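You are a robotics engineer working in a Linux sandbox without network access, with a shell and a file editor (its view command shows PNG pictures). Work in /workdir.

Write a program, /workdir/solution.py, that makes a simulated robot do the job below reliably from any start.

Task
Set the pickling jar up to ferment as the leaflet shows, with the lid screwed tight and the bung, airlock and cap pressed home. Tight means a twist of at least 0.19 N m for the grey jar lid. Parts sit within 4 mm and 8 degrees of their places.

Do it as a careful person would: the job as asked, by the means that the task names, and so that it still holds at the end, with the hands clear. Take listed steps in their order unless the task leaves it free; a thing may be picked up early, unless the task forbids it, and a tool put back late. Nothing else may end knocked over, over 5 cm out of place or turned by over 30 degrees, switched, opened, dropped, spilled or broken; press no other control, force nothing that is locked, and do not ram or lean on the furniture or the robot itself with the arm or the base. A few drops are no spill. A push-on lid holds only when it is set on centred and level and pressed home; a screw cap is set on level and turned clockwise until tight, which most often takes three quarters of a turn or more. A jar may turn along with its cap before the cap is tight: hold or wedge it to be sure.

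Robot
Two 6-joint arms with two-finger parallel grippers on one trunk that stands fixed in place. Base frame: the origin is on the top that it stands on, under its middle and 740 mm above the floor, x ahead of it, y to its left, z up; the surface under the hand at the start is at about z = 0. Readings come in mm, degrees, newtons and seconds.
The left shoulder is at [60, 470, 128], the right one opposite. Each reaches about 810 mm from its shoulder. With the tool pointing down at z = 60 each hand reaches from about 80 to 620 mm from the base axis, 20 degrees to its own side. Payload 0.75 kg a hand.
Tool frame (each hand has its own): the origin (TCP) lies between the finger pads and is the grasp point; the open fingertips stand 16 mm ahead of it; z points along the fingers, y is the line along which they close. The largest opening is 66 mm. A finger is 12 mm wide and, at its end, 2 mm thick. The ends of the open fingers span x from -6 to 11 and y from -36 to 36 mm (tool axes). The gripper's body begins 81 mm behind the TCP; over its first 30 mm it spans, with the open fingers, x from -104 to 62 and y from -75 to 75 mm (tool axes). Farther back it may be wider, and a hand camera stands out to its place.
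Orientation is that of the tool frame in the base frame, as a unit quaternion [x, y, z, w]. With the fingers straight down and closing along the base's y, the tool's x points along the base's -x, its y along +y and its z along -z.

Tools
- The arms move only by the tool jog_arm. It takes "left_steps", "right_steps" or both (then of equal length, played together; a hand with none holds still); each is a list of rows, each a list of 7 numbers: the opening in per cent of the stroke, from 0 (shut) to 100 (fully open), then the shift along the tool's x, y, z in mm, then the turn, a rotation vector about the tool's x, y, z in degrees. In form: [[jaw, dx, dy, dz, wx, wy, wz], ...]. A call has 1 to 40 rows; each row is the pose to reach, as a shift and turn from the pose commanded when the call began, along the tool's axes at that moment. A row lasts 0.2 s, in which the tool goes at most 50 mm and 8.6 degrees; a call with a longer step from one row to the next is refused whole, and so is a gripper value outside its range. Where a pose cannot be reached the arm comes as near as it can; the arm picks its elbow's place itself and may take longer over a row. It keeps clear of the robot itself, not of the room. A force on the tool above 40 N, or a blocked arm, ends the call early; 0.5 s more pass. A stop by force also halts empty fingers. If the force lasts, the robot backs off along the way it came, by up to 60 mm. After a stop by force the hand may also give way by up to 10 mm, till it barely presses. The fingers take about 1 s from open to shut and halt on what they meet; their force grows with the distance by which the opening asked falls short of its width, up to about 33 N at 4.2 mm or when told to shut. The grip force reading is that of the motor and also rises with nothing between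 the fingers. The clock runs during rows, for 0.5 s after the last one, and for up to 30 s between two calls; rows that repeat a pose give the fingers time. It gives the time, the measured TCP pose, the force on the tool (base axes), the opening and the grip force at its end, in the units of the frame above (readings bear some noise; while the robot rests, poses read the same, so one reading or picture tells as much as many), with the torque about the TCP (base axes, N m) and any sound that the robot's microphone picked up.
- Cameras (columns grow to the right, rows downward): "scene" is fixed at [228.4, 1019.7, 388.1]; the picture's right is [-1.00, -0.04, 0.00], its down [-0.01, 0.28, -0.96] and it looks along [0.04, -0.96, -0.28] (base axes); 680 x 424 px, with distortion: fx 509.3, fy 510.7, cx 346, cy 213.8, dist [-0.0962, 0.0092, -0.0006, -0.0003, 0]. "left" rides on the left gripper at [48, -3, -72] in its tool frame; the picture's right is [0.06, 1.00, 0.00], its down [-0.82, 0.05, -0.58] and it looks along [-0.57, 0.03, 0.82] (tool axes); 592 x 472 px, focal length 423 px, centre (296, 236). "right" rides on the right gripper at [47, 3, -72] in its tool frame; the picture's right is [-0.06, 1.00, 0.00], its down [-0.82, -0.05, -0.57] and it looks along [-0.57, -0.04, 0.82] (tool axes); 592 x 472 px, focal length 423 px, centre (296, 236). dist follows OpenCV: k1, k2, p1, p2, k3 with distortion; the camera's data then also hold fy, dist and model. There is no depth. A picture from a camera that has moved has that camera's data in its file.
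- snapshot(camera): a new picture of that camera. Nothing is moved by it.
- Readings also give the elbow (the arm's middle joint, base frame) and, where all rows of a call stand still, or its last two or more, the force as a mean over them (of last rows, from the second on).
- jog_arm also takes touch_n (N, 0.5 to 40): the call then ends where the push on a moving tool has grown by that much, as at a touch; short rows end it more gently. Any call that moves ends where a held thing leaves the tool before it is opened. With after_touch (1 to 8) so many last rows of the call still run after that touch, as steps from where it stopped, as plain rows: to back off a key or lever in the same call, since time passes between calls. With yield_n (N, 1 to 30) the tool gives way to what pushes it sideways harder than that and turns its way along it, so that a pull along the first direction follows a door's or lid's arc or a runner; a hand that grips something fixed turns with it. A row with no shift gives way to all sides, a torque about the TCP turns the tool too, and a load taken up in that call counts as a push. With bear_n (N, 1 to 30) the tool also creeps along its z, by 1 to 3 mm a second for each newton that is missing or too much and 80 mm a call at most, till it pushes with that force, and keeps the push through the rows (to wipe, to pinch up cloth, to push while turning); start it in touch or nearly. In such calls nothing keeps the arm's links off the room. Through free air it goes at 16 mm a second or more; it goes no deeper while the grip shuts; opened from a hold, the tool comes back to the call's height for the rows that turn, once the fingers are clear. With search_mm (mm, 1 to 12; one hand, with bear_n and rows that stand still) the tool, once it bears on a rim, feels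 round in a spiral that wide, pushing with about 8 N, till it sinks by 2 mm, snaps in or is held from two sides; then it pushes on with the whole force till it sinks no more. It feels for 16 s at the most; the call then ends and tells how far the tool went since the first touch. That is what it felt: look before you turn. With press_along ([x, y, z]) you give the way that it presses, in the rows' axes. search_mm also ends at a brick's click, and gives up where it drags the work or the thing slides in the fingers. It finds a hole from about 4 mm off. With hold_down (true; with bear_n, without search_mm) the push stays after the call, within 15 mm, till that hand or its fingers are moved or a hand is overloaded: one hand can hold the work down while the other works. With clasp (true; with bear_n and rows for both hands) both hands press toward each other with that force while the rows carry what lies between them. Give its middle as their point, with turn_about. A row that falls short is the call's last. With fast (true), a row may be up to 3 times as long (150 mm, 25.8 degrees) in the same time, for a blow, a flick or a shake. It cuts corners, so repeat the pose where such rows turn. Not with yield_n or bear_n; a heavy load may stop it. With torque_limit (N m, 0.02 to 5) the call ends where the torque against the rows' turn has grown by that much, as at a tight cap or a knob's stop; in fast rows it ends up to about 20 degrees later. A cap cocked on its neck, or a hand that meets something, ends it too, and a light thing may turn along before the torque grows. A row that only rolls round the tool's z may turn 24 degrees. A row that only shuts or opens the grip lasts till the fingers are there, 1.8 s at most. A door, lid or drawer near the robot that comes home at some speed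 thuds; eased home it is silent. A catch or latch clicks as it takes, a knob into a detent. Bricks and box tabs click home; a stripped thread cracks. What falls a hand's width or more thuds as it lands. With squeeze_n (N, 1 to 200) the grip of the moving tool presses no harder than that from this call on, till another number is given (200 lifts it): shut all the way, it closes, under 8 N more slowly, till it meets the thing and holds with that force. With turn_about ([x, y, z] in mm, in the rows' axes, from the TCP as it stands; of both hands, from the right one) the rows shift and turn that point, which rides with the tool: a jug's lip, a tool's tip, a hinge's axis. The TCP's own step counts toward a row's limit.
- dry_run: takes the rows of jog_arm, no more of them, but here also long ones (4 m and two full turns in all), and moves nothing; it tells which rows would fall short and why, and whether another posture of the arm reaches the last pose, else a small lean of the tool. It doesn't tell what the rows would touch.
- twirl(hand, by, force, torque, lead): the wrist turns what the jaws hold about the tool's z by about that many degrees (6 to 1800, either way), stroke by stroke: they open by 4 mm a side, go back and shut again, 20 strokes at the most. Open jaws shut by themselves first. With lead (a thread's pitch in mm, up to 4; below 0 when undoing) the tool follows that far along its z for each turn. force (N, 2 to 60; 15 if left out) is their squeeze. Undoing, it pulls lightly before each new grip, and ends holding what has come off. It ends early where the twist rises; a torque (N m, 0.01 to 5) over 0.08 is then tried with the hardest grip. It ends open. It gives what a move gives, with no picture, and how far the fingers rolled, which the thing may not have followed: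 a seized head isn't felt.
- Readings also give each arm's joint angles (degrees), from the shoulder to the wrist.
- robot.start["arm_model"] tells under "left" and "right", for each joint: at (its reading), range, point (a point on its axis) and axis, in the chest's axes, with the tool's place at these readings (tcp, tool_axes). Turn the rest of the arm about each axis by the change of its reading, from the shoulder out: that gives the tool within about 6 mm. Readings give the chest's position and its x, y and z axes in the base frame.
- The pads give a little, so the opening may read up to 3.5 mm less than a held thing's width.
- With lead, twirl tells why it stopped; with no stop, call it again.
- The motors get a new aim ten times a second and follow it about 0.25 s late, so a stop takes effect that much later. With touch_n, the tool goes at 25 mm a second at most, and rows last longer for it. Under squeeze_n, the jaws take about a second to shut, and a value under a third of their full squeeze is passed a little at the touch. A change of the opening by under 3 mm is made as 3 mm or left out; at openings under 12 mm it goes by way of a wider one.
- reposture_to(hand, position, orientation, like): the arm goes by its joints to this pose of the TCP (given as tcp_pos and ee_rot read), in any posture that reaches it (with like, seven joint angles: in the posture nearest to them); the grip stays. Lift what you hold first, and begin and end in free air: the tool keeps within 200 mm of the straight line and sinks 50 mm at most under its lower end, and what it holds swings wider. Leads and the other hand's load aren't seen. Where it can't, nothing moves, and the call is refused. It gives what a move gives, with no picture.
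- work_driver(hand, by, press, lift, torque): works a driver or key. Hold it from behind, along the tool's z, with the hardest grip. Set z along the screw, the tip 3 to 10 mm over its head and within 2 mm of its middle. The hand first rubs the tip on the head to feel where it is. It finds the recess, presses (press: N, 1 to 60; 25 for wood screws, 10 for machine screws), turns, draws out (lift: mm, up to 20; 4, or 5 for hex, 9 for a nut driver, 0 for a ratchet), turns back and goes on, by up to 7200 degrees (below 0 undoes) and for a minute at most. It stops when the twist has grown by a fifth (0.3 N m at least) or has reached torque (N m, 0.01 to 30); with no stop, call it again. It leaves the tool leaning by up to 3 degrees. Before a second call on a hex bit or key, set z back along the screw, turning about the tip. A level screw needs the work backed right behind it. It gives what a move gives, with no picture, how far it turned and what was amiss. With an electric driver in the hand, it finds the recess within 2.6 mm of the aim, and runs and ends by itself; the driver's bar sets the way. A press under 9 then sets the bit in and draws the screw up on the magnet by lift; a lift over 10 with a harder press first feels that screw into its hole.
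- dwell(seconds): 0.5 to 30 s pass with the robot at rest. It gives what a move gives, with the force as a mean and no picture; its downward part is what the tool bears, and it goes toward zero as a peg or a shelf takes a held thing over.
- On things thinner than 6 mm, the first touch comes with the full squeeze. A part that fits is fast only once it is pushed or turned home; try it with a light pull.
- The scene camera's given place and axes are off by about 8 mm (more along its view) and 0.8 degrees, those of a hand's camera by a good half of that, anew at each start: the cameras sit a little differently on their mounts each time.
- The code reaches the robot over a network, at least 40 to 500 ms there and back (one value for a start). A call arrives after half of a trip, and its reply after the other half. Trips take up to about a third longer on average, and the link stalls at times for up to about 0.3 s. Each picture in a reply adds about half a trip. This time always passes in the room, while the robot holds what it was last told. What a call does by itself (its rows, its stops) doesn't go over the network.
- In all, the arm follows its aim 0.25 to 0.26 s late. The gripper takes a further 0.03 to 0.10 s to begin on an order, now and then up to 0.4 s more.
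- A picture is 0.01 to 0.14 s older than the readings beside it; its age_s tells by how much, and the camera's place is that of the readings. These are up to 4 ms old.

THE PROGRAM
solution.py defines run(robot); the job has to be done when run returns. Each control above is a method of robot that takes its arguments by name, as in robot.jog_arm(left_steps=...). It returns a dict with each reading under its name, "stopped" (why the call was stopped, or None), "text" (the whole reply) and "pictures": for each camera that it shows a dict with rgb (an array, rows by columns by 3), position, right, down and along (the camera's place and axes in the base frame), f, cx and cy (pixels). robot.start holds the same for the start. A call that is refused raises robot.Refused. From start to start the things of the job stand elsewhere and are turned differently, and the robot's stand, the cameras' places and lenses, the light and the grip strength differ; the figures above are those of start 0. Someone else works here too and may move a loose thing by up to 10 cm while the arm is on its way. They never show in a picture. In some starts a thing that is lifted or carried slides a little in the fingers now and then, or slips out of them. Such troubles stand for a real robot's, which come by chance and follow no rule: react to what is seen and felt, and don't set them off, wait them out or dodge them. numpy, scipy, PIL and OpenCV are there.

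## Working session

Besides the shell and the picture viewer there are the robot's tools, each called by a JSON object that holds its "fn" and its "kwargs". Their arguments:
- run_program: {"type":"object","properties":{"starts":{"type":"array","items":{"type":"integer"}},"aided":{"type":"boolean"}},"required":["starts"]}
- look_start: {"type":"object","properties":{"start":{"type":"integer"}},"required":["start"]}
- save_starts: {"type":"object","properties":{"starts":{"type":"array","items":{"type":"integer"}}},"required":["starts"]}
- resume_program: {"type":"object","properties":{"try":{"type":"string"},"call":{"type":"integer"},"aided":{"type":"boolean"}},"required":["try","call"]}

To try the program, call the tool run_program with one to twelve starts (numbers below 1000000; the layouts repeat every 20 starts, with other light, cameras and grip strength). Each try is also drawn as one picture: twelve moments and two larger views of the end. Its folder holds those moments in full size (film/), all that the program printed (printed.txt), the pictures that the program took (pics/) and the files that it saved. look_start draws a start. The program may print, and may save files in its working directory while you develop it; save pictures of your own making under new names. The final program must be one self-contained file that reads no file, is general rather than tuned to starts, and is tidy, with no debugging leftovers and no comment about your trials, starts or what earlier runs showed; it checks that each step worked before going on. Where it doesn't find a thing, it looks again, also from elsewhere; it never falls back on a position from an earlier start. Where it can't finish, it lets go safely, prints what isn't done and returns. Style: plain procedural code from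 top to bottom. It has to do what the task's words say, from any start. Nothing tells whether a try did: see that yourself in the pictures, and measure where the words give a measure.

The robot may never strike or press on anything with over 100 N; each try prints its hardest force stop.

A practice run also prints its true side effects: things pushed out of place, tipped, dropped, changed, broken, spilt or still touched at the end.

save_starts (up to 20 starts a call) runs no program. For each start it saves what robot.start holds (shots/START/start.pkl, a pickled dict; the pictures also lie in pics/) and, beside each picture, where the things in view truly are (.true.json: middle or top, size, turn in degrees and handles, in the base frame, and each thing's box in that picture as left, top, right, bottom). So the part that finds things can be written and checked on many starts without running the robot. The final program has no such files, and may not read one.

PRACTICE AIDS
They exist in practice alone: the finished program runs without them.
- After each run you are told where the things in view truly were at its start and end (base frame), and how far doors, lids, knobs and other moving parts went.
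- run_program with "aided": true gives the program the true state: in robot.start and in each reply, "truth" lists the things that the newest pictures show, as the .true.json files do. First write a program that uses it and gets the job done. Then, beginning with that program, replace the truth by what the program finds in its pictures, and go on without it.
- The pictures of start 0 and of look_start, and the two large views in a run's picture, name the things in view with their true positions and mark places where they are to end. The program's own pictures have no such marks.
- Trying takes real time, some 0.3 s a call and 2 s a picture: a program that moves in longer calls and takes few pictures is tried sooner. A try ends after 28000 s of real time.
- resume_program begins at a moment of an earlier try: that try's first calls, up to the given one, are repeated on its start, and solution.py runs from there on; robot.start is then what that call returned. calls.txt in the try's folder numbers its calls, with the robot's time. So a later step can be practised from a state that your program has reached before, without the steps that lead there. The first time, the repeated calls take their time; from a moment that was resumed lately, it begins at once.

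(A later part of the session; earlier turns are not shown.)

```bash
cd /workdir; ls; wc -l src/*; cat mk.sh; ls runs | head -50; cat src/a_geometry.py
```

```text
dev
mk.sh
pics
runs
shots
solution.py
src
start0
tmp
  172 src/a_geometry.py
  299 src/b_vision.py
  203 src/c_world.py
   93 src/d_clearance.py
  197 src/e_motion.py
   92 src/f_looking.py
   91 src/g_planning.py
  190 src/h_job.py
   86 src/z_dev.py
 1423 total
#!/bin/bash
# dev build: ./mk.sh ; final build: ./mk.sh final
cd /workdir
if [ "$1" = final ]; then cat src/[a-y]_*.py | grep -v '#DEV' > solution.py; else cat src/[a-z]_*.py > solution.py; fi
python3 -c "import ast;ast.parse(open('solution.py').read())" && wc -l solution.py
002_start3
003_start0
004_start0
005_start0
006_start14
006_start17
006_start5
007_start20
007_start21
007_start22
007_start23
007_start24
007_start25
007_start26
007_start27
007_start28
007_start29
008_start28
008_start30
008_start31
008_start32
008_start33
008_start34
008_start35
008_start36
008_start37
008_start38
008_start39
"""Set up the pickle fermenter.

The parts go on in the leaflet's order: press plate, two weights, lid, collar,
bung, airlock, float and cap.  All of them are solids of revolution, so they
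are found by fitting their outlines to the pictures of the hand cameras.  The
same sightings calibrate the arms.  Lengths are in mm, angles in degrees.
"""
import cv2
import numpy as np
from scipy.spatial.transform import Rotation

# ------------------------------------------------------------------ geometry

UP = np.array([0.0, 0.0, 1.0])


def unit(v):
    return v / np.maximum(np.linalg.norm(v, axis=-1, keepdims=True), 1e-9)


def size(v):
    return np.linalg.norm(v, axis=-1)


def ramp(x, low, high):
    return np.clip((x - low) / (high - low), 0, 1)


def rotation(vector):
    return cv2.Rodrigues(np.radians(np.asarray(vector, float)))[0]


def rotation_vector(matrix):
    return Rotation.from_matrix(matrix).as_rotvec(degrees=True)


def spin(axis, angle):
    """Rotations about one coordinate axis, for any array of angles."""
    c, s = np.cos(np.radians(angle)), np.sin(np.radians(angle))
    i, j = (axis + 1) % 3, (axis + 2) % 3
    matrix = np.zeros(np.shape(c) + (3, 3))
    matrix[..., axis, axis] = 1
    matrix[..., i, i] = matrix[..., j, j] = c
    matrix[..., j, i], matrix[..., i, j] = s, -s
    return matrix


def heading(yaw):
    return spin(2, yaw)[..., 0]


def bearing(v):
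    return np.degrees(np.arctan2(v[..., 1], v[..., 0]))


def angle_between(a, b):
    return np.degrees(np.arctan2(size(np.cross(a, b)), np.sum(a * b, -1)))


def across(axis):
    """Two unit vectors at right angles to the axis and to each other."""
    first = unit(np.cross(axis, UP if abs(axis[2]) < 0.7 else [1.0, 0.0, 0.0]))
    return np.array([first, np.cross(axis, first)])


def swing(a, b):
    """The smallest rotation that takes direction a to direction b."""
    return rotation(unit(np.cross(a, b)) * angle_between(a, b))


def least_squares(residuals, x, spread, rounds):
    """Robust Gauss-Newton fit with a zero-mean prior; returns x and its covariance.

    residuals(x) gives one row for each measurement, in units of its noise.
    """
    x = np.array(x, float)
    prior = np.diag(np.asarray(spread, float) ** -2)
    for _ in range(rounds):
        r = residuals(x)
        weight = np.repeat(1 / (1 + np.sum(r * r, 1) / 6), r.shape[1])
        slopes = np.array([(residuals(x + d) - r).ravel() / 1e-3 for d in 1e-3 * np.eye(len(x))])
        covariance = np.linalg.inv((slopes * weight) @ slopes.T + prior)
        x -= covariance @ (slopes @ (weight * r.ravel()) + prior @ x)
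    return x, covariance


# ---------------------------------------------------------------------- arms

HANDS = ("left", "right")
OTHER = {"left": "right", "right": "left"}
SIDE = {"left": 1, "right": -1}
SHOULDER = {h: np.array([60.0, 470.0 * SIDE[h], 128.0]) for h in HANDS}
JOINT_AXIS = (2, 1, 1, 2, 1, 2)
LINK = np.array([[0, 0, 0], [59.55, 0, 300], [0, 0, 200], [0, 0, 100], [0, 0, 104.8], [0, 0, 95]])
UPPER_ARM, FOREARM, HAND_LENGTH = float(size(LINK[1])), 300.0, 199.8
ELBOW_BEND = np.degrees(np.arctan2(LINK[1, 0], LINK[1, 2]))
CAMERA_PLACE = {h: np.array([47.4, -2.9 * SIDE[h], -72.0]) for h in HANDS}
CAMERA_TURN = {"left": rotation([-28.08, -26.45, 83.64]), "right": rotation([-26.87, -28.52, 90.21])}
FOCAL, CENTRE, WIDTH, HEIGHT = 423.1, np.array([295.5, 235.5]), 592, 472

# An arm's errors: six joint offsets, the sag of shoulder, elbow and wrist, a shift
# of the whole arm, and the camera's shift and turn on its mount.
ERROR_SPREAD = np.array([1, 1, 1.5, 2.5, 2.5, 2.5, 0.7, 0.7, 0.7, 6, 6, 3, 1, 1, 1, 0.4, 0.4, 0.4])

errors = {}     # hand -> the errors as estimated so far
mount = {}      # hand -> the camera's place in the tool frame, as its fingers show it


def chain(hand, q):
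    """The joints' places followed by the TCP, and the frame after each joint."""
    points, frames, frame = [SHOULDER[hand] + 0 * q[..., :3]], [], np.eye(3)
    for j in range(6):
        frame = frame @ spin(JOINT_AXIS[j], q[..., j])
        frames.append(frame)
        points.append(points[-1] + frame @ LINK[j])
    return points, frames


def nominal_pose(hand, q):
    points, frames = chain(hand, q)
    return points[-1], frames[-1]


def nominal_joints(hand, place, frame, longest=UPPER_ARM + FOREARM - 1e-6):
    """Inverse kinematics, elbow up; the wrist stays within longest of the shoulder."""
    wrist = place - HAND_LENGTH * frame[..., 2] - SHOULDER[hand]
    span = np.clip(size(wrist), 50, longest)
    elbow = np.arccos((span ** 2 - UPPER_ARM ** 2 - FOREARM ** 2) / (2 * UPPER_ARM * FOREARM))
    lean = np.arctan2(size(wrist[..., :2]), wrist[..., 2])
    lean = lean - np.arccos((span ** 2 + UPPER_ARM ** 2 - FOREARM ** 2) / (2 * span * UPPER_ARM))
    q1, q2, q3 = bearing(wrist), np.degrees(lean) - ELBOW_BEND, np.degrees(elbow) + ELBOW_BEND
    m = np.swapaxes(spin(2, q1) @ spin(1, q2 + q3), -1, -2) @ frame
    q5 = np.degrees(np.arccos(np.clip(m[..., 2, 2], -1, 1)))
    q6 = np.degrees(np.arctan2(m[..., 2, 1], -m[..., 2, 0]))
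    return np.stack([q1, q2, q3, bearing(m[..., 2]), q5, q6], -1)


def true_joints(q, error):
    """The angles at which the joints truly stand when they read q."""
    upper, fore = np.sin(np.radians(q[..., 1] + ELBOW_BEND)), np.sin(np.radians(q[..., 1] + q[..., 2]))
    tool = np.sin(np.radians(q[..., 1] + q[..., 2] + q[..., 4]))
    true = q + error[:6]
    true[..., 1] += error[6] * (upper + 0.6 * fore + 0.15 * tool)
    true[..., 2] += error[7] * (fore + 0.25 * tool)
    true[..., 4] += error[8] * tool
    return true


def tool_pose(hand, q, error=None):
    error = errors[hand] if error is None else error
    place, frame = nominal_pose(hand, true_joints(q, error))
    return place + error[9:12], frame


def camera_pose(hand, q, error=None):
    error = errors[hand] if error is None else error
    place, frame = tool_pose(hand, q, error)
    return place + frame @ (mount[hand] + error[12:15]), frame @ (rotation(error[15:]) @ CAMERA_TURN[hand])


def joints_for(hand, place, frame):
    """The joint readings at which the tool truly has this pose."""
    true = nominal_joints(hand, place - errors[hand][9:12], frame)
    q = 2 * true - true_joints(true, errors[hand])
    return q + true - true_joints(q, errors[hand])


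def tool_frame(yaw, tilt):
    """Fingers down, leaning by tilt toward yaw; the camera looks toward yaw."""
    return spin(2, yaw) @ spin(1, 180.0 - np.asarray(tilt))
```

```bash
cd /workdir; cat src/b_vision.py
```

```text
# -------------------------------------------------------------------- shapes

# Each kind: its colour, its closed (radius, height) profile, the corners that show
# as rings and the pairs of corners that show as straight walls.
SHAPES = {
    "jar": ("olive", [(0, 86), (57, 86), (57, 19), (59.7, 19), (59.7, 0), (0, 0)], [4], [(3, 4)]),
    "plate": ("pale", [(0, 36), (4.4, 36), (6.4, 33), (6.4, 3.8), (37.6, 3.8), (37.6, 0), (0, 0)],
              [2, 3, 4], [(2, 3)]),
    "weight": ("pale", [(9, 15), (22.9, 15), (23.8, 13.8), (23.8, 0), (7.2, 0), (7.2, 13)], [2, 3, 5], [(2, 3)]),
    "lid": ("grey", [(11, 50), (21.2, 50), (21.9, 49.1), (21.9, 19.8), (47.7, 19.4), (47.7, 0), (44, 0), (44, 16),
                     (10.3, 16), (10.3, 48.8)], [2, 3, 4, 5, 9], [(2, 3), (4, 5)]),
    "collar": ("green", [(24.5, 16), (28, 16), (28.7, 14.8), (28.7, 0), (23, 0), (23, 14.3)], [2, 3, 4, 5], [(2, 3)]),
    "bung": ("orange", [(6.5, 24), (14.2, 24), (14.85, 23.1), (14.85, 12.4), (9.5, 12.4), (9.5, 2.5), (7.5, 0), (5, 0),
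                        (5, 22.4)], [2, 3, 8], [(2, 3), (4, 5)]),
    "airlock": ("clear", [(0, 74), (18, 74), (18, 18), (4.6, 18), (4.6, 2), (3, 0), (0, 0)], [1, 2, 4],
                [(1, 2), (3, 4)]),
    "float": ("blue", [(0, 34), (10, 34), (10.9, 33), (10.9, 0), (0, 0)], [2, 3], [(2, 3)]),
    "cap": ("red", [(0, 16.3), (20, 16.3), (21.8, 14.4), (21.8, 0), (18.3, 0), (18.3, 13), (0, 13)], [2, 3], [(2, 3)]),
    "block": ("tan", [(0, 30), (34, 30), (34, 0), (0, 0)], [], []),
}
TALL = {kind: max(z for _, z in shape[1]) for kind, shape in SHAPES.items()}
RADIUS = {kind: max(r for r, _ in shape[1]) for kind, shape in SHAPES.items()}
PROFILE = {kind: np.array(shape[1], float) - [0, TALL[kind] / 2] for kind, shape in SHAPES.items()}

# The edges of a finger as its camera sees them: outer root, two corners of the tip, inner root.
FINGER_EDGE = np.array([[20.6, 22.0, -40.0], [7.6, 0.5, 16.4], [-1.8, 0.0, 15.0], [-25.3, 6.3, -50.0]])


def section(kind):
    """The profile as a picture of the inside, five cells to the mm."""
    cells = np.zeros((700, 350), np.uint8)
    cv2.fillPoly(cells, [np.round((PROFILE[kind] + [0, 70]) * 5).astype(np.int32)], 1)
    return cv2.erode(cells, np.ones((3, 3), np.uint8), borderType=cv2.BORDER_REPLICATE) > 0


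SECTION = {kind: section(kind) for kind in SHAPES}
RAY_STEPS = np.r_[1.0, np.arange(2, 40, 1.5), np.arange(40, 240, 4)]


def new_thing(kind, at, axis=UP, level=None):
    """A thing by its middle and axis.  level is how well its height is known."""
    return {"kind": kind, "at": np.array(at, float), "axis": np.array(axis, float), "level": (at[2], level or 0.3)}


def hidden(points, eye, things):
    """Which of the points lie behind any of the things, seen from the eye."""
    rays = points[:, None] + unit(eye - points)[:, None] * RAY_STEPS[:, None]
    covered = np.zeros(len(points), bool)
    for thing in things:
        near = size(np.cross(thing["at"] - eye, unit(points - eye))) < RADIUS[thing["kind"]] + TALL[thing["kind"]] / 2
        offsets = rays[near] - thing["at"]
        z = offsets @ thing["axis"]
        r = np.sqrt(np.maximum(np.sum(offsets ** 2, -1) - z * z, 0))
        rows, columns = np.clip((z + 70) * 5, 0, 699).astype(int), np.minimum(r * 5, 349).astype(int)
        covered[near] |= SECTION[thing["kind"]][rows, columns].any(1)
    return covered


def outline(thing, eye):
    """Points on the thing's rings and walls, from its middle, with their tangents."""
    kind, axis = thing["kind"], thing["axis"]
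    profile, view = PROFILE[kind], eye - thing["at"]
    toward = view - (view @ axis) * axis
    first, second = unit(toward), np.cross(axis, unit(toward))
    scale = FOCAL / size(view)
    points, tangents = [], []
    for r, z in profile[SHAPES[kind][2]]:
        count = int(np.clip(1.5 * r * scale, 16, 90))
        phase = (np.arange(count)[:, None] + 0.5) * 2 * np.pi / count
        spokes = np.cos(phase) * first + np.sin(phase) * second
        points.append(r * spokes + z * axis)
        tangents.append(np.cross(axis, spokes))
    for i, j in SHAPES[kind][3]:
        lean = profile[i, 0] / size(toward)
        count = int(np.clip(abs(profile[i, 1] - profile[j, 1]) * scale * size(toward) / size(view) / 4, 2, 24))
        heights = np.linspace(profile[i, 1], profile[j, 1], 2 * count + 1)[1::2, None]
        for side in (1, -1) if lean < 0.95 else ():
            spoke = lean * first + side * np.sqrt(1 - lean * lean) * second
            points.append(profile[i, 0] * spoke + heights * axis)
            tangents.append(np.tile(side * axis, (count, 1)))
    return np.concatenate(points), np.concatenate(tangents)


# ------------------------------------------------------------------ pictures

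def project(camera, points):
    local = (points - camera[0]) @ camera[1]
    return CENTRE + FOCAL * local[..., :2] / np.maximum(local[..., 2:], 1.0)


def ray(camera, pixel):
    return unit(camera[1] @ np.r_[(pixel - CENTRE) / FOCAL, 1.0])


def sample(image, pixels, outside=0):
    """The image's values at pixels of shape (rows, columns, 2)."""
    grid = np.clip(pixels, -9, 999).astype(np.float32)
    return cv2.remap(image, grid[..., 0], grid[..., 1], cv2.INTER_LINEAR, borderValue=outside)


def finger_pixels(hand, opening, place):
    """The corners of both fingers in the picture of a camera at this place on the tool."""
    corners = np.array([(FINGER_EDGE + [0, opening / 2, 0]) * [1, side, 1] for side in (-1, 1)])
    return project((place, CAMERA_TURN[hand]), corners)


def clear_of_fingers(hand, opening):
    mask = np.zeros((HEIGHT, WIDTH), np.uint8)
    for side, corners in zip((-1, 1), finger_pixels(hand, opening, mount[hand])):
        edge = CENTRE[0] + side * 900
        polygon = np.vstack([corners, [edge, 900], [edge, corners[0, 1] - 15], corners[0] - [0, 15]])
        cv2.fillPoly(mask, [np.round(polygon).astype(np.int32)], 1)
    mask[[0, -1]] = mask[:, [0, -1]] = 1
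    return (cv2.dilate(mask, np.ones((9, 9), np.uint8)) == 0).astype(np.float32)


def colour_maps(image, clear):
    """How much each pixel looks like each colour, judged against the table's wood."""
    logs = np.log(image + 4)
    a, b, light = logs[..., 0] - logs[..., 1], logs[..., 1] - logs[..., 2], logs.mean(2)
    wood = (a > 0.22) & (a < 0.6) & (abs(b - a - 0.07) < 0.15) & (light > 3.6) & (clear > 0)
    base = [np.median(c[wood]) for c in (a, b, light)] if wood.sum() > 8000 else (0.38, 0.45, 4.55)
    a, b, light = a - base[0], b - base[1], light - base[2]
    warm, green = a + b, b - a
    neutral = ramp(-warm, 0.25, 0.45) * ramp(warm, -1.3, -1.0) * ramp(-abs(green), -0.28, -0.18)
    maps = {
        "wood": ramp(-abs(warm + 0.25 * light), -0.35, -0.25) * ramp(-abs(green), -0.14, -0.09),
        "red": ramp(-green, 0.3, 0.55),
        "orange": ramp(warm + 0.4 * light, 0.18, 0.36) * ramp(-abs(green), -0.4, -0.25),
        "green": ramp(green, 0.4, 0.65) * ramp(-a, 0.25, 0.45),
        "blue": ramp(-warm, 0.95, 1.25) * ramp(-b, 0.4, 0.6),
        "olive": ramp(green, 0.08, 0.18) * ramp(-a, 0.08, 0.2),
        "tan": ramp(green, 0.06, 0.12) * ramp(-green, -0.4, -0.3) * ramp(warm, -0.5, -0.35) * ramp(light, -0.5, -0.2),
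        "grey": neutral * ramp(-light, -0.5, -0.25),
        "pale": neutral * ramp(light, -0.3, 0.1),
        "clear": neutral * ramp(light, -0.6, -0.2) * ramp(-warm, 0.4, 0.6),
        "neutral": neutral,
    }
    return {name: (values * clear).astype(np.float32) for name, values in maps.items()}


def new_picture(hand, q, opening, rgb):
    image = cv2.GaussianBlur(rgb.astype(np.float32), (0, 0), 0.7)
    clear = clear_of_fingers(hand, opening)
    redness = cv2.GaussianBlur(150 * np.log((image[..., 0] + 8) / (image[..., 1] + 8)), (0, 0), 0.7)
    return {"hand": hand, "q": q, "image": image, "redness": redness, "clear": clear,
            "colours": colour_maps(image, clear)}


def edge_image(picture, kind):
    """The glass jar has no firm edge but where its green foot meets the wood."""
    return picture["redness" if kind == "jar" else "image"]


def contrast(before, after):
    """How unlike two samples are; samples of one channel count only where they rise."""
    if before.ndim == 2:
        return np.maximum(after - before, 0) / 10
    return size(after - before) / np.sqrt((after + before).mean(-1) / 2 + 8)


def camera_of(picture):
    return camera_pose(picture["hand"], picture["q"])


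def find_edges(image, pixels, normals, reach):
    """The strongest edge near each pixel along its normal: offset and strength (0 to 1)."""
    steps = np.arange(-reach - 1, reach + 1.01, 0.5)
    line = pixels[:, None] + normals[:, None] * steps[:, None]
    tangents = (normals[:, ::-1] * [-1, 1])[:, None]
    values = sum(sample(image, line + k * tangents) for k in (-1, 0, 1)) / 3
    slope = size(values[:, 2:] - values[:, :-2]) if image.ndim == 3 else values[:, 2:] - values[:, :-2]
    peaks = (slope[:, 1:-1] >= slope[:, :-2]) & (slope[:, 1:-1] > slope[:, 2:])
    score = slope[:, 1:-1] * peaks * np.exp(-0.75 * (steps[2:-2] / reach) ** 2)
    rows, best = np.arange(len(pixels)), score.argmax(1) + 1
    before, peak, after = (slope[rows, best + k] for k in (-1, 0, 1))
    offset = steps[best + 1] + np.clip(0.25 * (before - after) / np.minimum(before - 2 * peak + after, -1e-6), -1, 1)
    return offset, ramp(contrast(values[:, :-2], values[:, 2:])[rows, best], 0.2, 1) * (score.max(1) > 0)


def measure_mount(hand, images, opening):
    """Find the camera's place on the tool from the dark fingers in its pictures."""
    image = np.sort([rgb.max(2) for rgb in images], 0)[-2].astype(np.float32)
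    image = cv2.GaussianBlur(np.minimum(image, 130), (0, 0), 1.0)
    parts = np.array([[0, t] for t in np.linspace(0.72, 0.97, 12)] + [[1, t] for t in np.linspace(0.2, 0.8, 8)]
                     + [[2, t] for t in np.linspace(0.03, 0.6, 16)])
    edge, along = parts[:, 0].astype(int), parts[:, 1:]

    def edge_pixels(shift):
        corners = finger_pixels(hand, opening, CAMERA_PLACE[hand] + shift)
        tangents = unit(corners[:, edge + 1] - corners[:, edge])
        outward = tangents[..., ::-1] * [1, -1] * np.array([1, -1])[:, None, None]
        return (corners[:, edge] * (1 - along) + corners[:, edge + 1] * along).reshape(-1, 2), outward.reshape(-1, 2)

    def step_up(shift):
        pixels, outward = edge_pixels(shift)
        return np.diff(sample(image, pixels[:, None] + outward[:, None] * [[-6], [6]], 60)).sum()

    grid = np.stack(np.meshgrid(*[np.arange(-12, 12.1, 1.5)] * 3), -1).reshape(-1, 3)
    shift = max(grid, key=step_up)
    for reach in (8, 4, 2):
        pixels, outward = edge_pixels(shift)
        offset, strength = find_edges(image, pixels, outward, reach)
        target, weight = pixels + outward * offset[:, None], strength * 4 / reach
        shift, _ = least_squares(
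            lambda x: (np.sum((edge_pixels(x)[0] - target) * outward, 1) * weight)[:, None], shift, [5, 5, 5], 3)
    mount[hand] = CAMERA_PLACE[hand] + shift


def silhouette(thing, camera):
    phase = np.linspace(0, 2 * np.pi, 21)
    spokes = np.c_[np.cos(phase), np.sin(phase)] @ across(thing["axis"])
    profile = PROFILE[thing["kind"]]
    rings = thing["at"] + profile[:, :1, None] * spokes + profile[:, 1:, None] * thing["axis"]
    rings = np.round(np.clip(project(camera, rings), -3000, 3000)).astype(np.int32)
    following = np.roll(rings, -1, 0)
    mask = np.zeros((HEIGHT, WIDTH), np.uint8)
    for face in np.stack([rings[:, :-1], rings[:, 1:], following[:, 1:], following[:, :-1]], 2).reshape(-1, 4, 2):
        cv2.fillConvexPoly(mask, face, 1)
    return mask


def match_colour(picture, thing, reach, clear=None):
    """Slide the thing's silhouette over its colour: the best score and the pixel of its middle."""
    camera = camera_of(picture)
    clear = picture["clear"] if clear is None else clear
    inside = silhouette(thing, camera)
    middle = project(camera, thing["at"])
    if inside.sum() < 60:
        return 0.0, middle
    grown = cv2.dilate(inside, np.ones((13, 13), np.uint8))
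    band = grown - cv2.dilate(inside, np.ones((3, 3), np.uint8))
    x, y, w, h = cv2.boundingRect(grown)
    colour = picture["colours"][SHAPES[thing["kind"]][0]] * clear

    def total(image, mask):
        window = np.pad(image, reach)[y:y + h + 2 * reach, x:x + w + 2 * reach]
        return cv2.matchTemplate(window, mask[y:y + h, x:x + w].astype(np.float32), cv2.TM_CCORR)

    score = (total(colour, inside) / np.maximum(total(clear, inside), 0.4 * inside.sum())
             - total(colour, band) / np.maximum(total(clear, band), 0.3 * band.sum() + 1))
    _, best, _, place = cv2.minMaxLoc(score)
    return best, middle + place - reach


def visible_outline(picture, camera, thing, others):
    """The outline points that the picture shows: offsets, pixels, normals, and their share of all."""
    offsets, tangents = outline(thing, camera[0])
    facing = ~hidden(thing["at"] + offsets, camera[0], [thing])
    pixels = project(camera, thing["at"] + offsets)
    used = facing & (sample(picture["clear"], pixels[None])[0] > 0.9)
    used[used] = ~hidden(thing["at"] + offsets[used], camera[0], others)
    normals = unit(project(camera, thing["at"] + offsets + 0.1 * tangents) - pixels)[:, ::-1] * [-1, 1]
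    return offsets[used], pixels[used], normals[used], used.sum() / max(facing.sum(), 1)


def match_edges(picture, thing, others, reach):
    """The shift, within reach pixels, that lays the thing's outline best on the picture's edges."""
    _, pixels, normals, _ = visible_outline(picture, camera_of(picture), thing, others)
    if len(pixels) < 12:
        return np.zeros(2)
    steps = np.arange(-reach, reach + 0.1, 1.5)
    shifts = np.stack(np.meshgrid(steps, steps), -1).reshape(-1, 2)
    image, places = edge_image(picture, thing["kind"]), pixels + shifts[:, None]
    steepness = contrast(sample(image, places - 1.5 * normals), sample(image, places + 1.5 * normals))
    score = np.mean(np.minimum(steepness, 4) * sample(picture["clear"], places), 1)
    return shifts[np.argmax(score * (1 - 0.1 * (size(shifts) / reach) ** 2))]


def fit_outline(picture, thing, others, play=(6, 6, 6), lean=0.01, reaches=(5, 3, 2, 1.5)):
    """Move a thing until its outline lies on the picture's edges.

    play is how far it may be off across and along the view, lean how far its axis may be.
    The result tells the share of the outline in view, and the share of that on an edge.
    """
    camera = camera_of(picture)
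    view = unit(thing["at"] - camera[0])
    shifts, leans = np.vstack([across(view), view]), across(thing["axis"])
    x = np.zeros(5)
    for reach in reaches:
        turn = rotation(x[3:] @ leans)
        fit = dict(thing, at=thing["at"] + x[:3] @ shifts, axis=turn @ thing["axis"])
        offsets, pixels, normals, shown = visible_outline(picture, camera, fit, others)
        if len(pixels) < 12:
            return dict(thing, shown=0.0, support=0.0)
        offset, strength = find_edges(edge_image(picture, thing["kind"]), pixels, normals, reach)
        target, upright = pixels + normals * offset[:, None], offsets @ turn

        def misses(y):
            points = thing["at"] + y[:3] @ shifts + upright @ rotation(y[3:] @ leans).T
            return np.sum((project(camera, points) - target) * normals, 1)

        weight = np.sqrt(strength) * 5 / reach
        x, covariance = least_squares(lambda y: (misses(y) * weight)[:, None], x, [*play, lean, lean], 3)
    near = abs(misses(x)) < 0.7 + FOCAL * 0.15 / size(thing["at"] - camera[0])
    return dict(thing, at=thing["at"] + x[:3] @ shifts, axis=rotation(x[3:] @ leans) @ thing["axis"], shown=shown,
                covariance=6 * shifts.T @ covariance[:3, :3] @ shifts, support=np.mean(near * ramp(strength, 0, 0.4)))
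```

```bash
cd /workdir; cat src/c_world.py src/d_clearance.py
```

```text
# ----------------------------------------------------------------- the table

things = {}     # name -> thing, for all that stands still
sightings = []  # where the cameras saw things
leaflet = {}    # middle of the leaflet's foot line, and the way in which it leans

LEAFLET_HALF, LEAFLET_DEPTH, LEAFLET_TOP, LEAFLET_SLOPE = 210, 193, 265, 1.75
POLE_FOOT = np.zeros(2)


def on_table(point):
    bases = min(size(point[:2] - SHOULDER[h][:2]) for h in HANDS)
    return -60 < point[0] < 760 and abs(point[1]) < 620 and bases > 90 and size(point[:2] - POLE_FOOT) > 55


def resting_poses(kind, fallen):
    """The ways in which a part can rest on the table: axis and height of its middle."""
    lying = [(heading(yaw), RADIUS[kind]) for yaw in range(0, 360, 15)]
    if kind == "airlock":
        return lying + ([(-UP, TALL[kind] / 2)] if fallen else [])
    poses = [(UP, TALL[kind] / 2)]
    if fallen:
        poses += [(-UP, TALL[kind] / 2)] + (lying if kind in ("float", "bung", "weight", "cap") else [])
    return poses


def drop_to(camera, pixel, height):
    way = ray(camera, pixel)
    return camera[0] + way * (height - camera[0][2]) / min(way[2], -0.05)


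def examine(picture, thing, reach, others=(), **freedom):
    """Look for a thing within reach pixels of where it is thought to be."""
    camera = camera_of(picture)
    for window in (reach, 5) if reach > 12 else (reach,):
        score, pixel = match_colour(picture, thing, window, unobstructed(picture, thing, others))
        thing = dict(thing, at=drop_to(camera, pixel, thing["at"][2]))
    if score < 0.3 or thing["kind"] == "block":
        return dict(thing, score=score, shown=0.0, support=0.0, range=1.0)
    distance = size(thing["at"] - camera[0])
    slide = match_edges(picture, thing, others, 7 + 0.12 * FOCAL * RADIUS[thing["kind"]] / distance)
    thing = dict(thing, at=drop_to(camera, pixel + slide, thing["at"][2]))
    freedom = {"play": (5, 5, 0.04 * distance), "lean": 5 if abs(thing["axis"][2]) < 0.5 else 0.01, **freedom}
    return dict(fit_outline(picture, thing, others, **freedom), score=score, range=distance)


def convincing(fit):
    if fit["kind"] == "block":
        return fit["score"] > 0.55
    return fit["score"] > 0.45 and fit["shown"] > 0.45 and fit["support"] > 0.65


def search(picture, kind, fallen=False):
    """All things of one kind that the picture shows on the table."""
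    camera = camera_of(picture)
    blobs = (cv2.GaussianBlur(picture["colours"][SHAPES[kind][0]], (0, 0), 1.5) > 0.5).astype(np.uint8)
    count, labels, stats, _ = cv2.connectedComponentsWithStats(blobs)
    found = []
    for label in 1 + np.argsort(-stats[1:, 4])[:10]:
        if stats[label, 4] < 60:
            break
        hull = cv2.convexHull(cv2.findNonZero((labels == label).astype(np.uint8)))
        moments = cv2.moments(hull)
        pixel = np.array([moments["m10"], moments["m01"]]) / max(moments["m00"], 1)
        at = drop_to(camera, pixel, TALL[kind] / 2)
        radius = FOCAL * RADIUS[kind] / size(at - camera[0])
        area = np.pi * radius ** 2 * max(1, TALL[kind] / RADIUS[kind] / 2)
        if not on_table(at) or not 0.25 < moments["m00"] / area < 4 or behind_leaflet(at, camera[0]):
            continue
        guesses = [new_thing(kind, drop_to(camera, pixel, z), axis) for axis, z in resting_poses(kind, fallen)]
        if len(guesses) > 3:
            guesses.sort(key=lambda guess: -match_colour(picture, guess, 6)[0])
            guesses = guesses[:3] + [dict(guesses[0], axis=-guesses[0]["axis"])]
        fits = [examine(picture, guess, int(0.7 * radius) + 6) for guess in guesses]
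        fit = max(fits, key=merit)
        if convincing(fit) and all(size(fit["at"] - known["at"]) > 25 for known in found):
            found.append(fit)
    return found


def merit(fit):
    return fit["score"] * (0.2 + fit["support"]) * (0.5 + fit["shown"])


def record(picture, fit, thing):
    """Keep a fitted outline as a sighting of the thing."""
    eye, frame = camera_of(picture)
    seen = (fit["at"] - eye) @ frame
    lateral = 0.25 + 0.001 * size(seen)
    covariance = frame.T @ fit["covariance"] @ frame + lateral ** 2 * np.eye(3) + 0.015 ** 2 * np.outer(seen, seen)
    sightings.append({"hand": picture["hand"], "q": picture["q"], "thing": thing, "seen": seen,
                      "weight": np.linalg.cholesky(np.linalg.inv(covariance)).T})


def adjust(rounds=2):
    """Fit both arms' errors and the places of the things to all sightings."""
    marks = list({id(s["thing"]): s["thing"] for s in sightings}.values())
    index = {id(mark): i for i, mark in enumerate(marks)}
    start = np.array([[*mark["at"][:2], mark["level"][0]] for mark in marks])
    groups = []
    for k, hand in enumerate(HANDS):
        own = [s for s in sightings if s["hand"] == hand]
        if own:
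            groups.append((k, hand, [index[id(s["thing"])] for s in own],
                           *(np.array([s[key] for s in own]) for key in ("q", "seen", "weight"))))
    count, cameras = len(ERROR_SPREAD), {}

    def residuals(x):
        places, rows = start + x[2 * count:].reshape(-1, 3), []
        for k, hand, which, q, seen, weight in groups:
            error = x[k * count:(k + 1) * count]
            key = (hand, error.tobytes())
            if key not in cameras:
                cameras[key] = camera_pose(hand, q, error)
            eye, frame = cameras[key]
            rows.append(np.einsum("nij,nj->ni", weight, np.einsum("ni,nij->nj", places[which] - eye, frame) - seen))
        return np.concatenate(rows)

    if marks:
        x = np.r_[errors["left"], errors["right"], (np.array([mark["at"] for mark in marks]) - start).ravel()]
        spread = np.r_[ERROR_SPREAD, ERROR_SPREAD, np.ravel([[50, 50, mark["level"][1]] for mark in marks])]
        x, _ = least_squares(residuals, x, spread, rounds)
        errors.update(left=x[:count], right=x[count:2 * count])
        for mark, place in zip(marks, start + x[2 * count:].reshape(-1, 3)):
            mark["at"] = place
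        return residuals(x)


def leaflet_coordinates(points):
    """Distance behind the leaflet's foot line, distance along it, and height."""
    return (points - leaflet["foot"]) @ spin(2, leaflet["yaw"])


def leaflet_gap(points):
    if not leaflet:
        return np.full(points.shape[:-1], 999.0)
    back, along, height = np.moveaxis(leaflet_coordinates(points), -1, 0)
    face = (height - LEAFLET_SLOPE * back) / np.hypot(1, LEAFLET_SLOPE)
    return np.max([face, abs(along) - LEAFLET_HALF, height - LEAFLET_TOP, back - LEAFLET_DEPTH], 0)


def behind_leaflet(point, eye):
    return leaflet_gap(np.linspace(point, eye, 30)).min() < -5


def find_leaflet(pictures):
    """Place the leaning board so that it covers paper and is bordered by wood."""
    back, along = (g.ravel() for g in np.meshgrid([5, 15, 40, 80], np.linspace(-198, 198, 12)))
    paper = np.c_[back, along, back * LEAFLET_SLOPE]
    front = [[-10, y, 0] for y in np.linspace(-200, 200, 24)]
    border = np.array(front + [[x, y, 0] for x in np.linspace(0, 60, 8) for y in (-225, 225)])

    def scores(poses):
        frames, feet = spin(2, poses[:, 2]), np.c_[poses[:, :2], 0 * poses[:, 0]]
        shares = []
        for points in (paper, border):
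            places = feet[:, None] + points @ np.swapaxes(frames, 1, 2)
            views = [(picture["colours"], project(camera_of(picture), places)) for picture in pictures]
            wood, white = (sum(sample(maps[name], pixels) for maps, pixels in views) for name in ("wood", "neutral"))
            shares.append([np.mean(count / (wood + white + 0.3), 1) for count in (wood, white)])
        return shares[0][1] - 5 * shares[0][0] + shares[1][0] - 3 * shares[1][1]

    best = np.array([530.0, 0.0, 0.0])
    for steps in ([np.arange(-150, 120, 15), np.arange(-560, 561, 35), np.arange(-21, 22, 6)],
                  [np.arange(-16, 17, 4), np.arange(-40, 41, 8), np.arange(-6, 7, 1.5)]):
        poses = best + np.stack(np.meshgrid(*steps), -1).reshape(-1, 3)
        best = poses[scores(poses).argmax()]
    leaflet.update(foot=np.r_[best[:2], 0.0], yaw=best[2])


NAMES = {"jar": ["jar"], "plate": ["plate"], "weight": ["first weight", "second weight"], "lid": ["lid"],
         "collar": ["collar"], "bung": ["bung"], "airlock": ["airlock"], "float": ["float"], "cap": ["cap"],
         "block": ["block"]}


def settle_on_table(fit):
    """The thing that a fitted outline stands for, resting on the table."""
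    axis = fit["axis"]
    axis = unit(axis * [1, 1, 0]) if abs(axis[2]) < 0.5 else UP * np.sign(axis[2])
    return new_thing(fit["kind"], [*fit["at"][:2], fit["level"][0]], axis)


def map_table(pictures):
    """Find the parts in the first pictures, and with them the arms' errors."""
    for gather in (60, 25):
        found = [(picture, fit) for picture in pictures for kind in NAMES for fit in search(picture, kind)]
        found.sort(key=lambda pair: -merit(pair[1]))
        things.clear()
        sightings.clear()
        for kind, names in NAMES.items():
            own = [pair for pair in found if pair[1]["kind"] == kind]
            for name in names:
                groups = [[b for b in own if size(a[1]["at"][:2] - b[1]["at"][:2]) < gather] for a in own]
                if groups:
                    group = max(groups, key=lambda g: sum(merit(fit) ** 2 for _, fit in g))
                    own = [pair for pair in own if all(pair is not member for member in group)]
                    things[name] = settle_on_table(max((fit for _, fit in group), key=lambda f: merit(f) / f["range"]))
                    for picture, fit in group if kind != "block" else ():
                        record(picture, fit, things[name])
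        adjust(10)
        find_leaflet(pictures)


# ----------------------------------------------------------------- clearance

# What a kind takes up, as tubes: inner radius, outer radius, bottom, top.
BULK = {kind: [(-99, RADIUS[kind], 0, TALL[kind])] for kind in SHAPES}
BULK.update(jar=[(-99, 60, 0, 88), (40, 57, 88, 102), (40, 44, 102, 126)], block=[(-99, 46, 0, 32)],
            plate=[(-99, 38, 0, 4), (-99, 6.5, 0, 36)], lid=[(-99, 48, 0, 20), (-99, 22, 0, 50)],
            airlock=[(16.5, 18, 18, 74), (-99, 5, 0, 62)])

# The hand as balls (x, y, z, radius), with a margin; fingers are given by one of them, shut.
FINGER_BALLS = np.array([(x * side, y, z, r) for side in (-1, 1) for x, y, z, r in [
    (4, 1, 15, 1), (6, 3, 6, 3), (8, 5, -6, 5), (11, 8, -20, 7), (15, 11, -38, 11), (15, 13, -60, 15)]], float)
BODY_BALLS = np.array([(0, y, -92, 26) for y in (-62, -30, 0, 30, 62)] + [
    (50, 0, -77, 20), (28, 0, -86, 16), (-80, 0, -120, 44), (-40, 0, -125, 30), (0, 0, -130, 40), (0, 0, -170, 40),
    (0, 0, -205, 42)], float)
POLE = np.linspace([-10, 0, 80], [-200, 0, 560], 14)
JOINT_LOW, JOINT_HIGH = np.array([-170, -95, 14, -165, 12, -170]), np.array([170, 66, 170, 165, 122, 170])
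LONGEST_SPAN = 598

held = {}       # hand -> the thing that it holds, in its tool frame


def in_world(hand, q, part):
    place, frame = tool_pose(hand, q)
    return dict(part, at=place + frame @ part["at"], axis=frame @ part["axis"])


def in_tool(hand, q, thing):
    place, frame = tool_pose(hand, q)
    return dict(thing, at=(thing["at"] - place) @ frame, axis=thing["axis"] @ frame)


def part_balls(part):
    """Balls that cover a held part."""
    r, half = RADIUS[part["kind"]], TALL[part["kind"]] / 2
    phase = np.arange(10) * np.pi / 5
    ring = (r - 5) * np.c_[np.cos(phase), np.sin(phase)] @ across(part["axis"])
    return np.array([[*(part["at"] + spoke + z * part["axis"]), 7] for z in (5 - half, half - 5) for spoke in ring])


def arm_balls(hand, q, opening, part=None):
    """Centres and radii of the balls that stand for hand, load and arm at the joint angles q."""
    fingers = [(FINGER_BALLS + [0, opening / 2, 0, 0]) * [1, side, 1, 1] for side in (-1, 1)]
    local = np.vstack(fingers + [BODY_BALLS] + ([part_balls(part)] if part else []))
    points, frames = chain(hand, true_joints(q, errors[hand]))
    centres = points[-1][..., None, :] + local[:, :3] @ np.swapaxes(frames[-1], -1, -2)
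    links = [points[i] + (points[j] - points[i]) * t for i, j in ((1, 2), (2, 4)) for t in np.arange(0.3, 1.01, 0.14)]
    centres = np.concatenate([centres, np.stack(links, -2)], -2) + errors[hand][9:12]
    return centres, np.r_[local[:, 3], [38] * len(links)]


def tube_gap(points, base, axis, tubes):
    offsets = points - base
    z = offsets @ axis
    r = np.sqrt(np.maximum(np.sum(offsets ** 2, -1) - z * z, 0))
    gaps = []
    for inner, outer, bottom, top in tubes:
        side, end = np.maximum(inner - r, r - outer), np.maximum(bottom - z, z - top)
        gaps.append(np.hypot(np.maximum(side, 0), np.maximum(end, 0)) + np.minimum(np.maximum(side, end), 0))
    return np.min(gaps, 0)


def thing_gap(points, thing):
    return tube_gap(points, thing["at"] - thing["axis"] * TALL[thing["kind"]] / 2, thing["axis"], BULK[thing["kind"]])


def room_gap(points, skip=()):
    """How far the points are from the furniture, the robot's feet and the things."""
    gaps = [leaflet_gap(points), 735 - points[..., 0], tube_gap(points, np.zeros(3), UP, [(-99, 55, 0, 110)]),
            size(points[..., None, :] - POLE).min(-1) - 28]
    gaps += [tube_gap(points, SHOULDER[h] * [1, 1, 0], UP, [(-99, 108, 0, 22), (-99, 70, 0, 100)]) for h in HANDS]
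    gaps += [thing_gap(points, thing) for name, thing in things.items() if name not in skip]
    return np.min(gaps, 0)


def clearance(hand, q, opening, part=None, skip=(), other=None):
    """The least gap between the arm and its surroundings; other is the other arm's joint angles."""
    centres, radii = arm_balls(hand, q, opening, part)
    gap = np.minimum(room_gap(centres, skip), centres[..., 2] + 20 * (radii < 6)) - radii
    if other is not None:
        theirs, their_radii = arm_balls(OTHER[hand], other, 66)
        theirs, their_radii = theirs[their_radii > 6], their_radii[their_radii > 6]
        gap = np.minimum(gap, (size(centres[..., None, :] - theirs) - their_radii).min(-1) - radii - 15)
    return gap.min(-1)


def strain(hand, q):
    """How awkward a posture is: 0 when easy, infinite when out of range."""
    span = size(chain(hand, q)[0][4] - SHOULDER[hand])
    cost = 2 * ramp(span, 560, LONGEST_SPAN) ** 2 + (q[..., 3] / 60) ** 2 + 2 * ramp(-q[..., 4], -40, -12)
    cost = cost + ramp(q[..., 4], 110, 122) + ramp(abs(q[..., 5]), 140, 170)
    return np.where((span < LONGEST_SPAN) & np.all((q > JOINT_LOW) & (q < JOINT_HIGH), -1), cost, np.inf)
```

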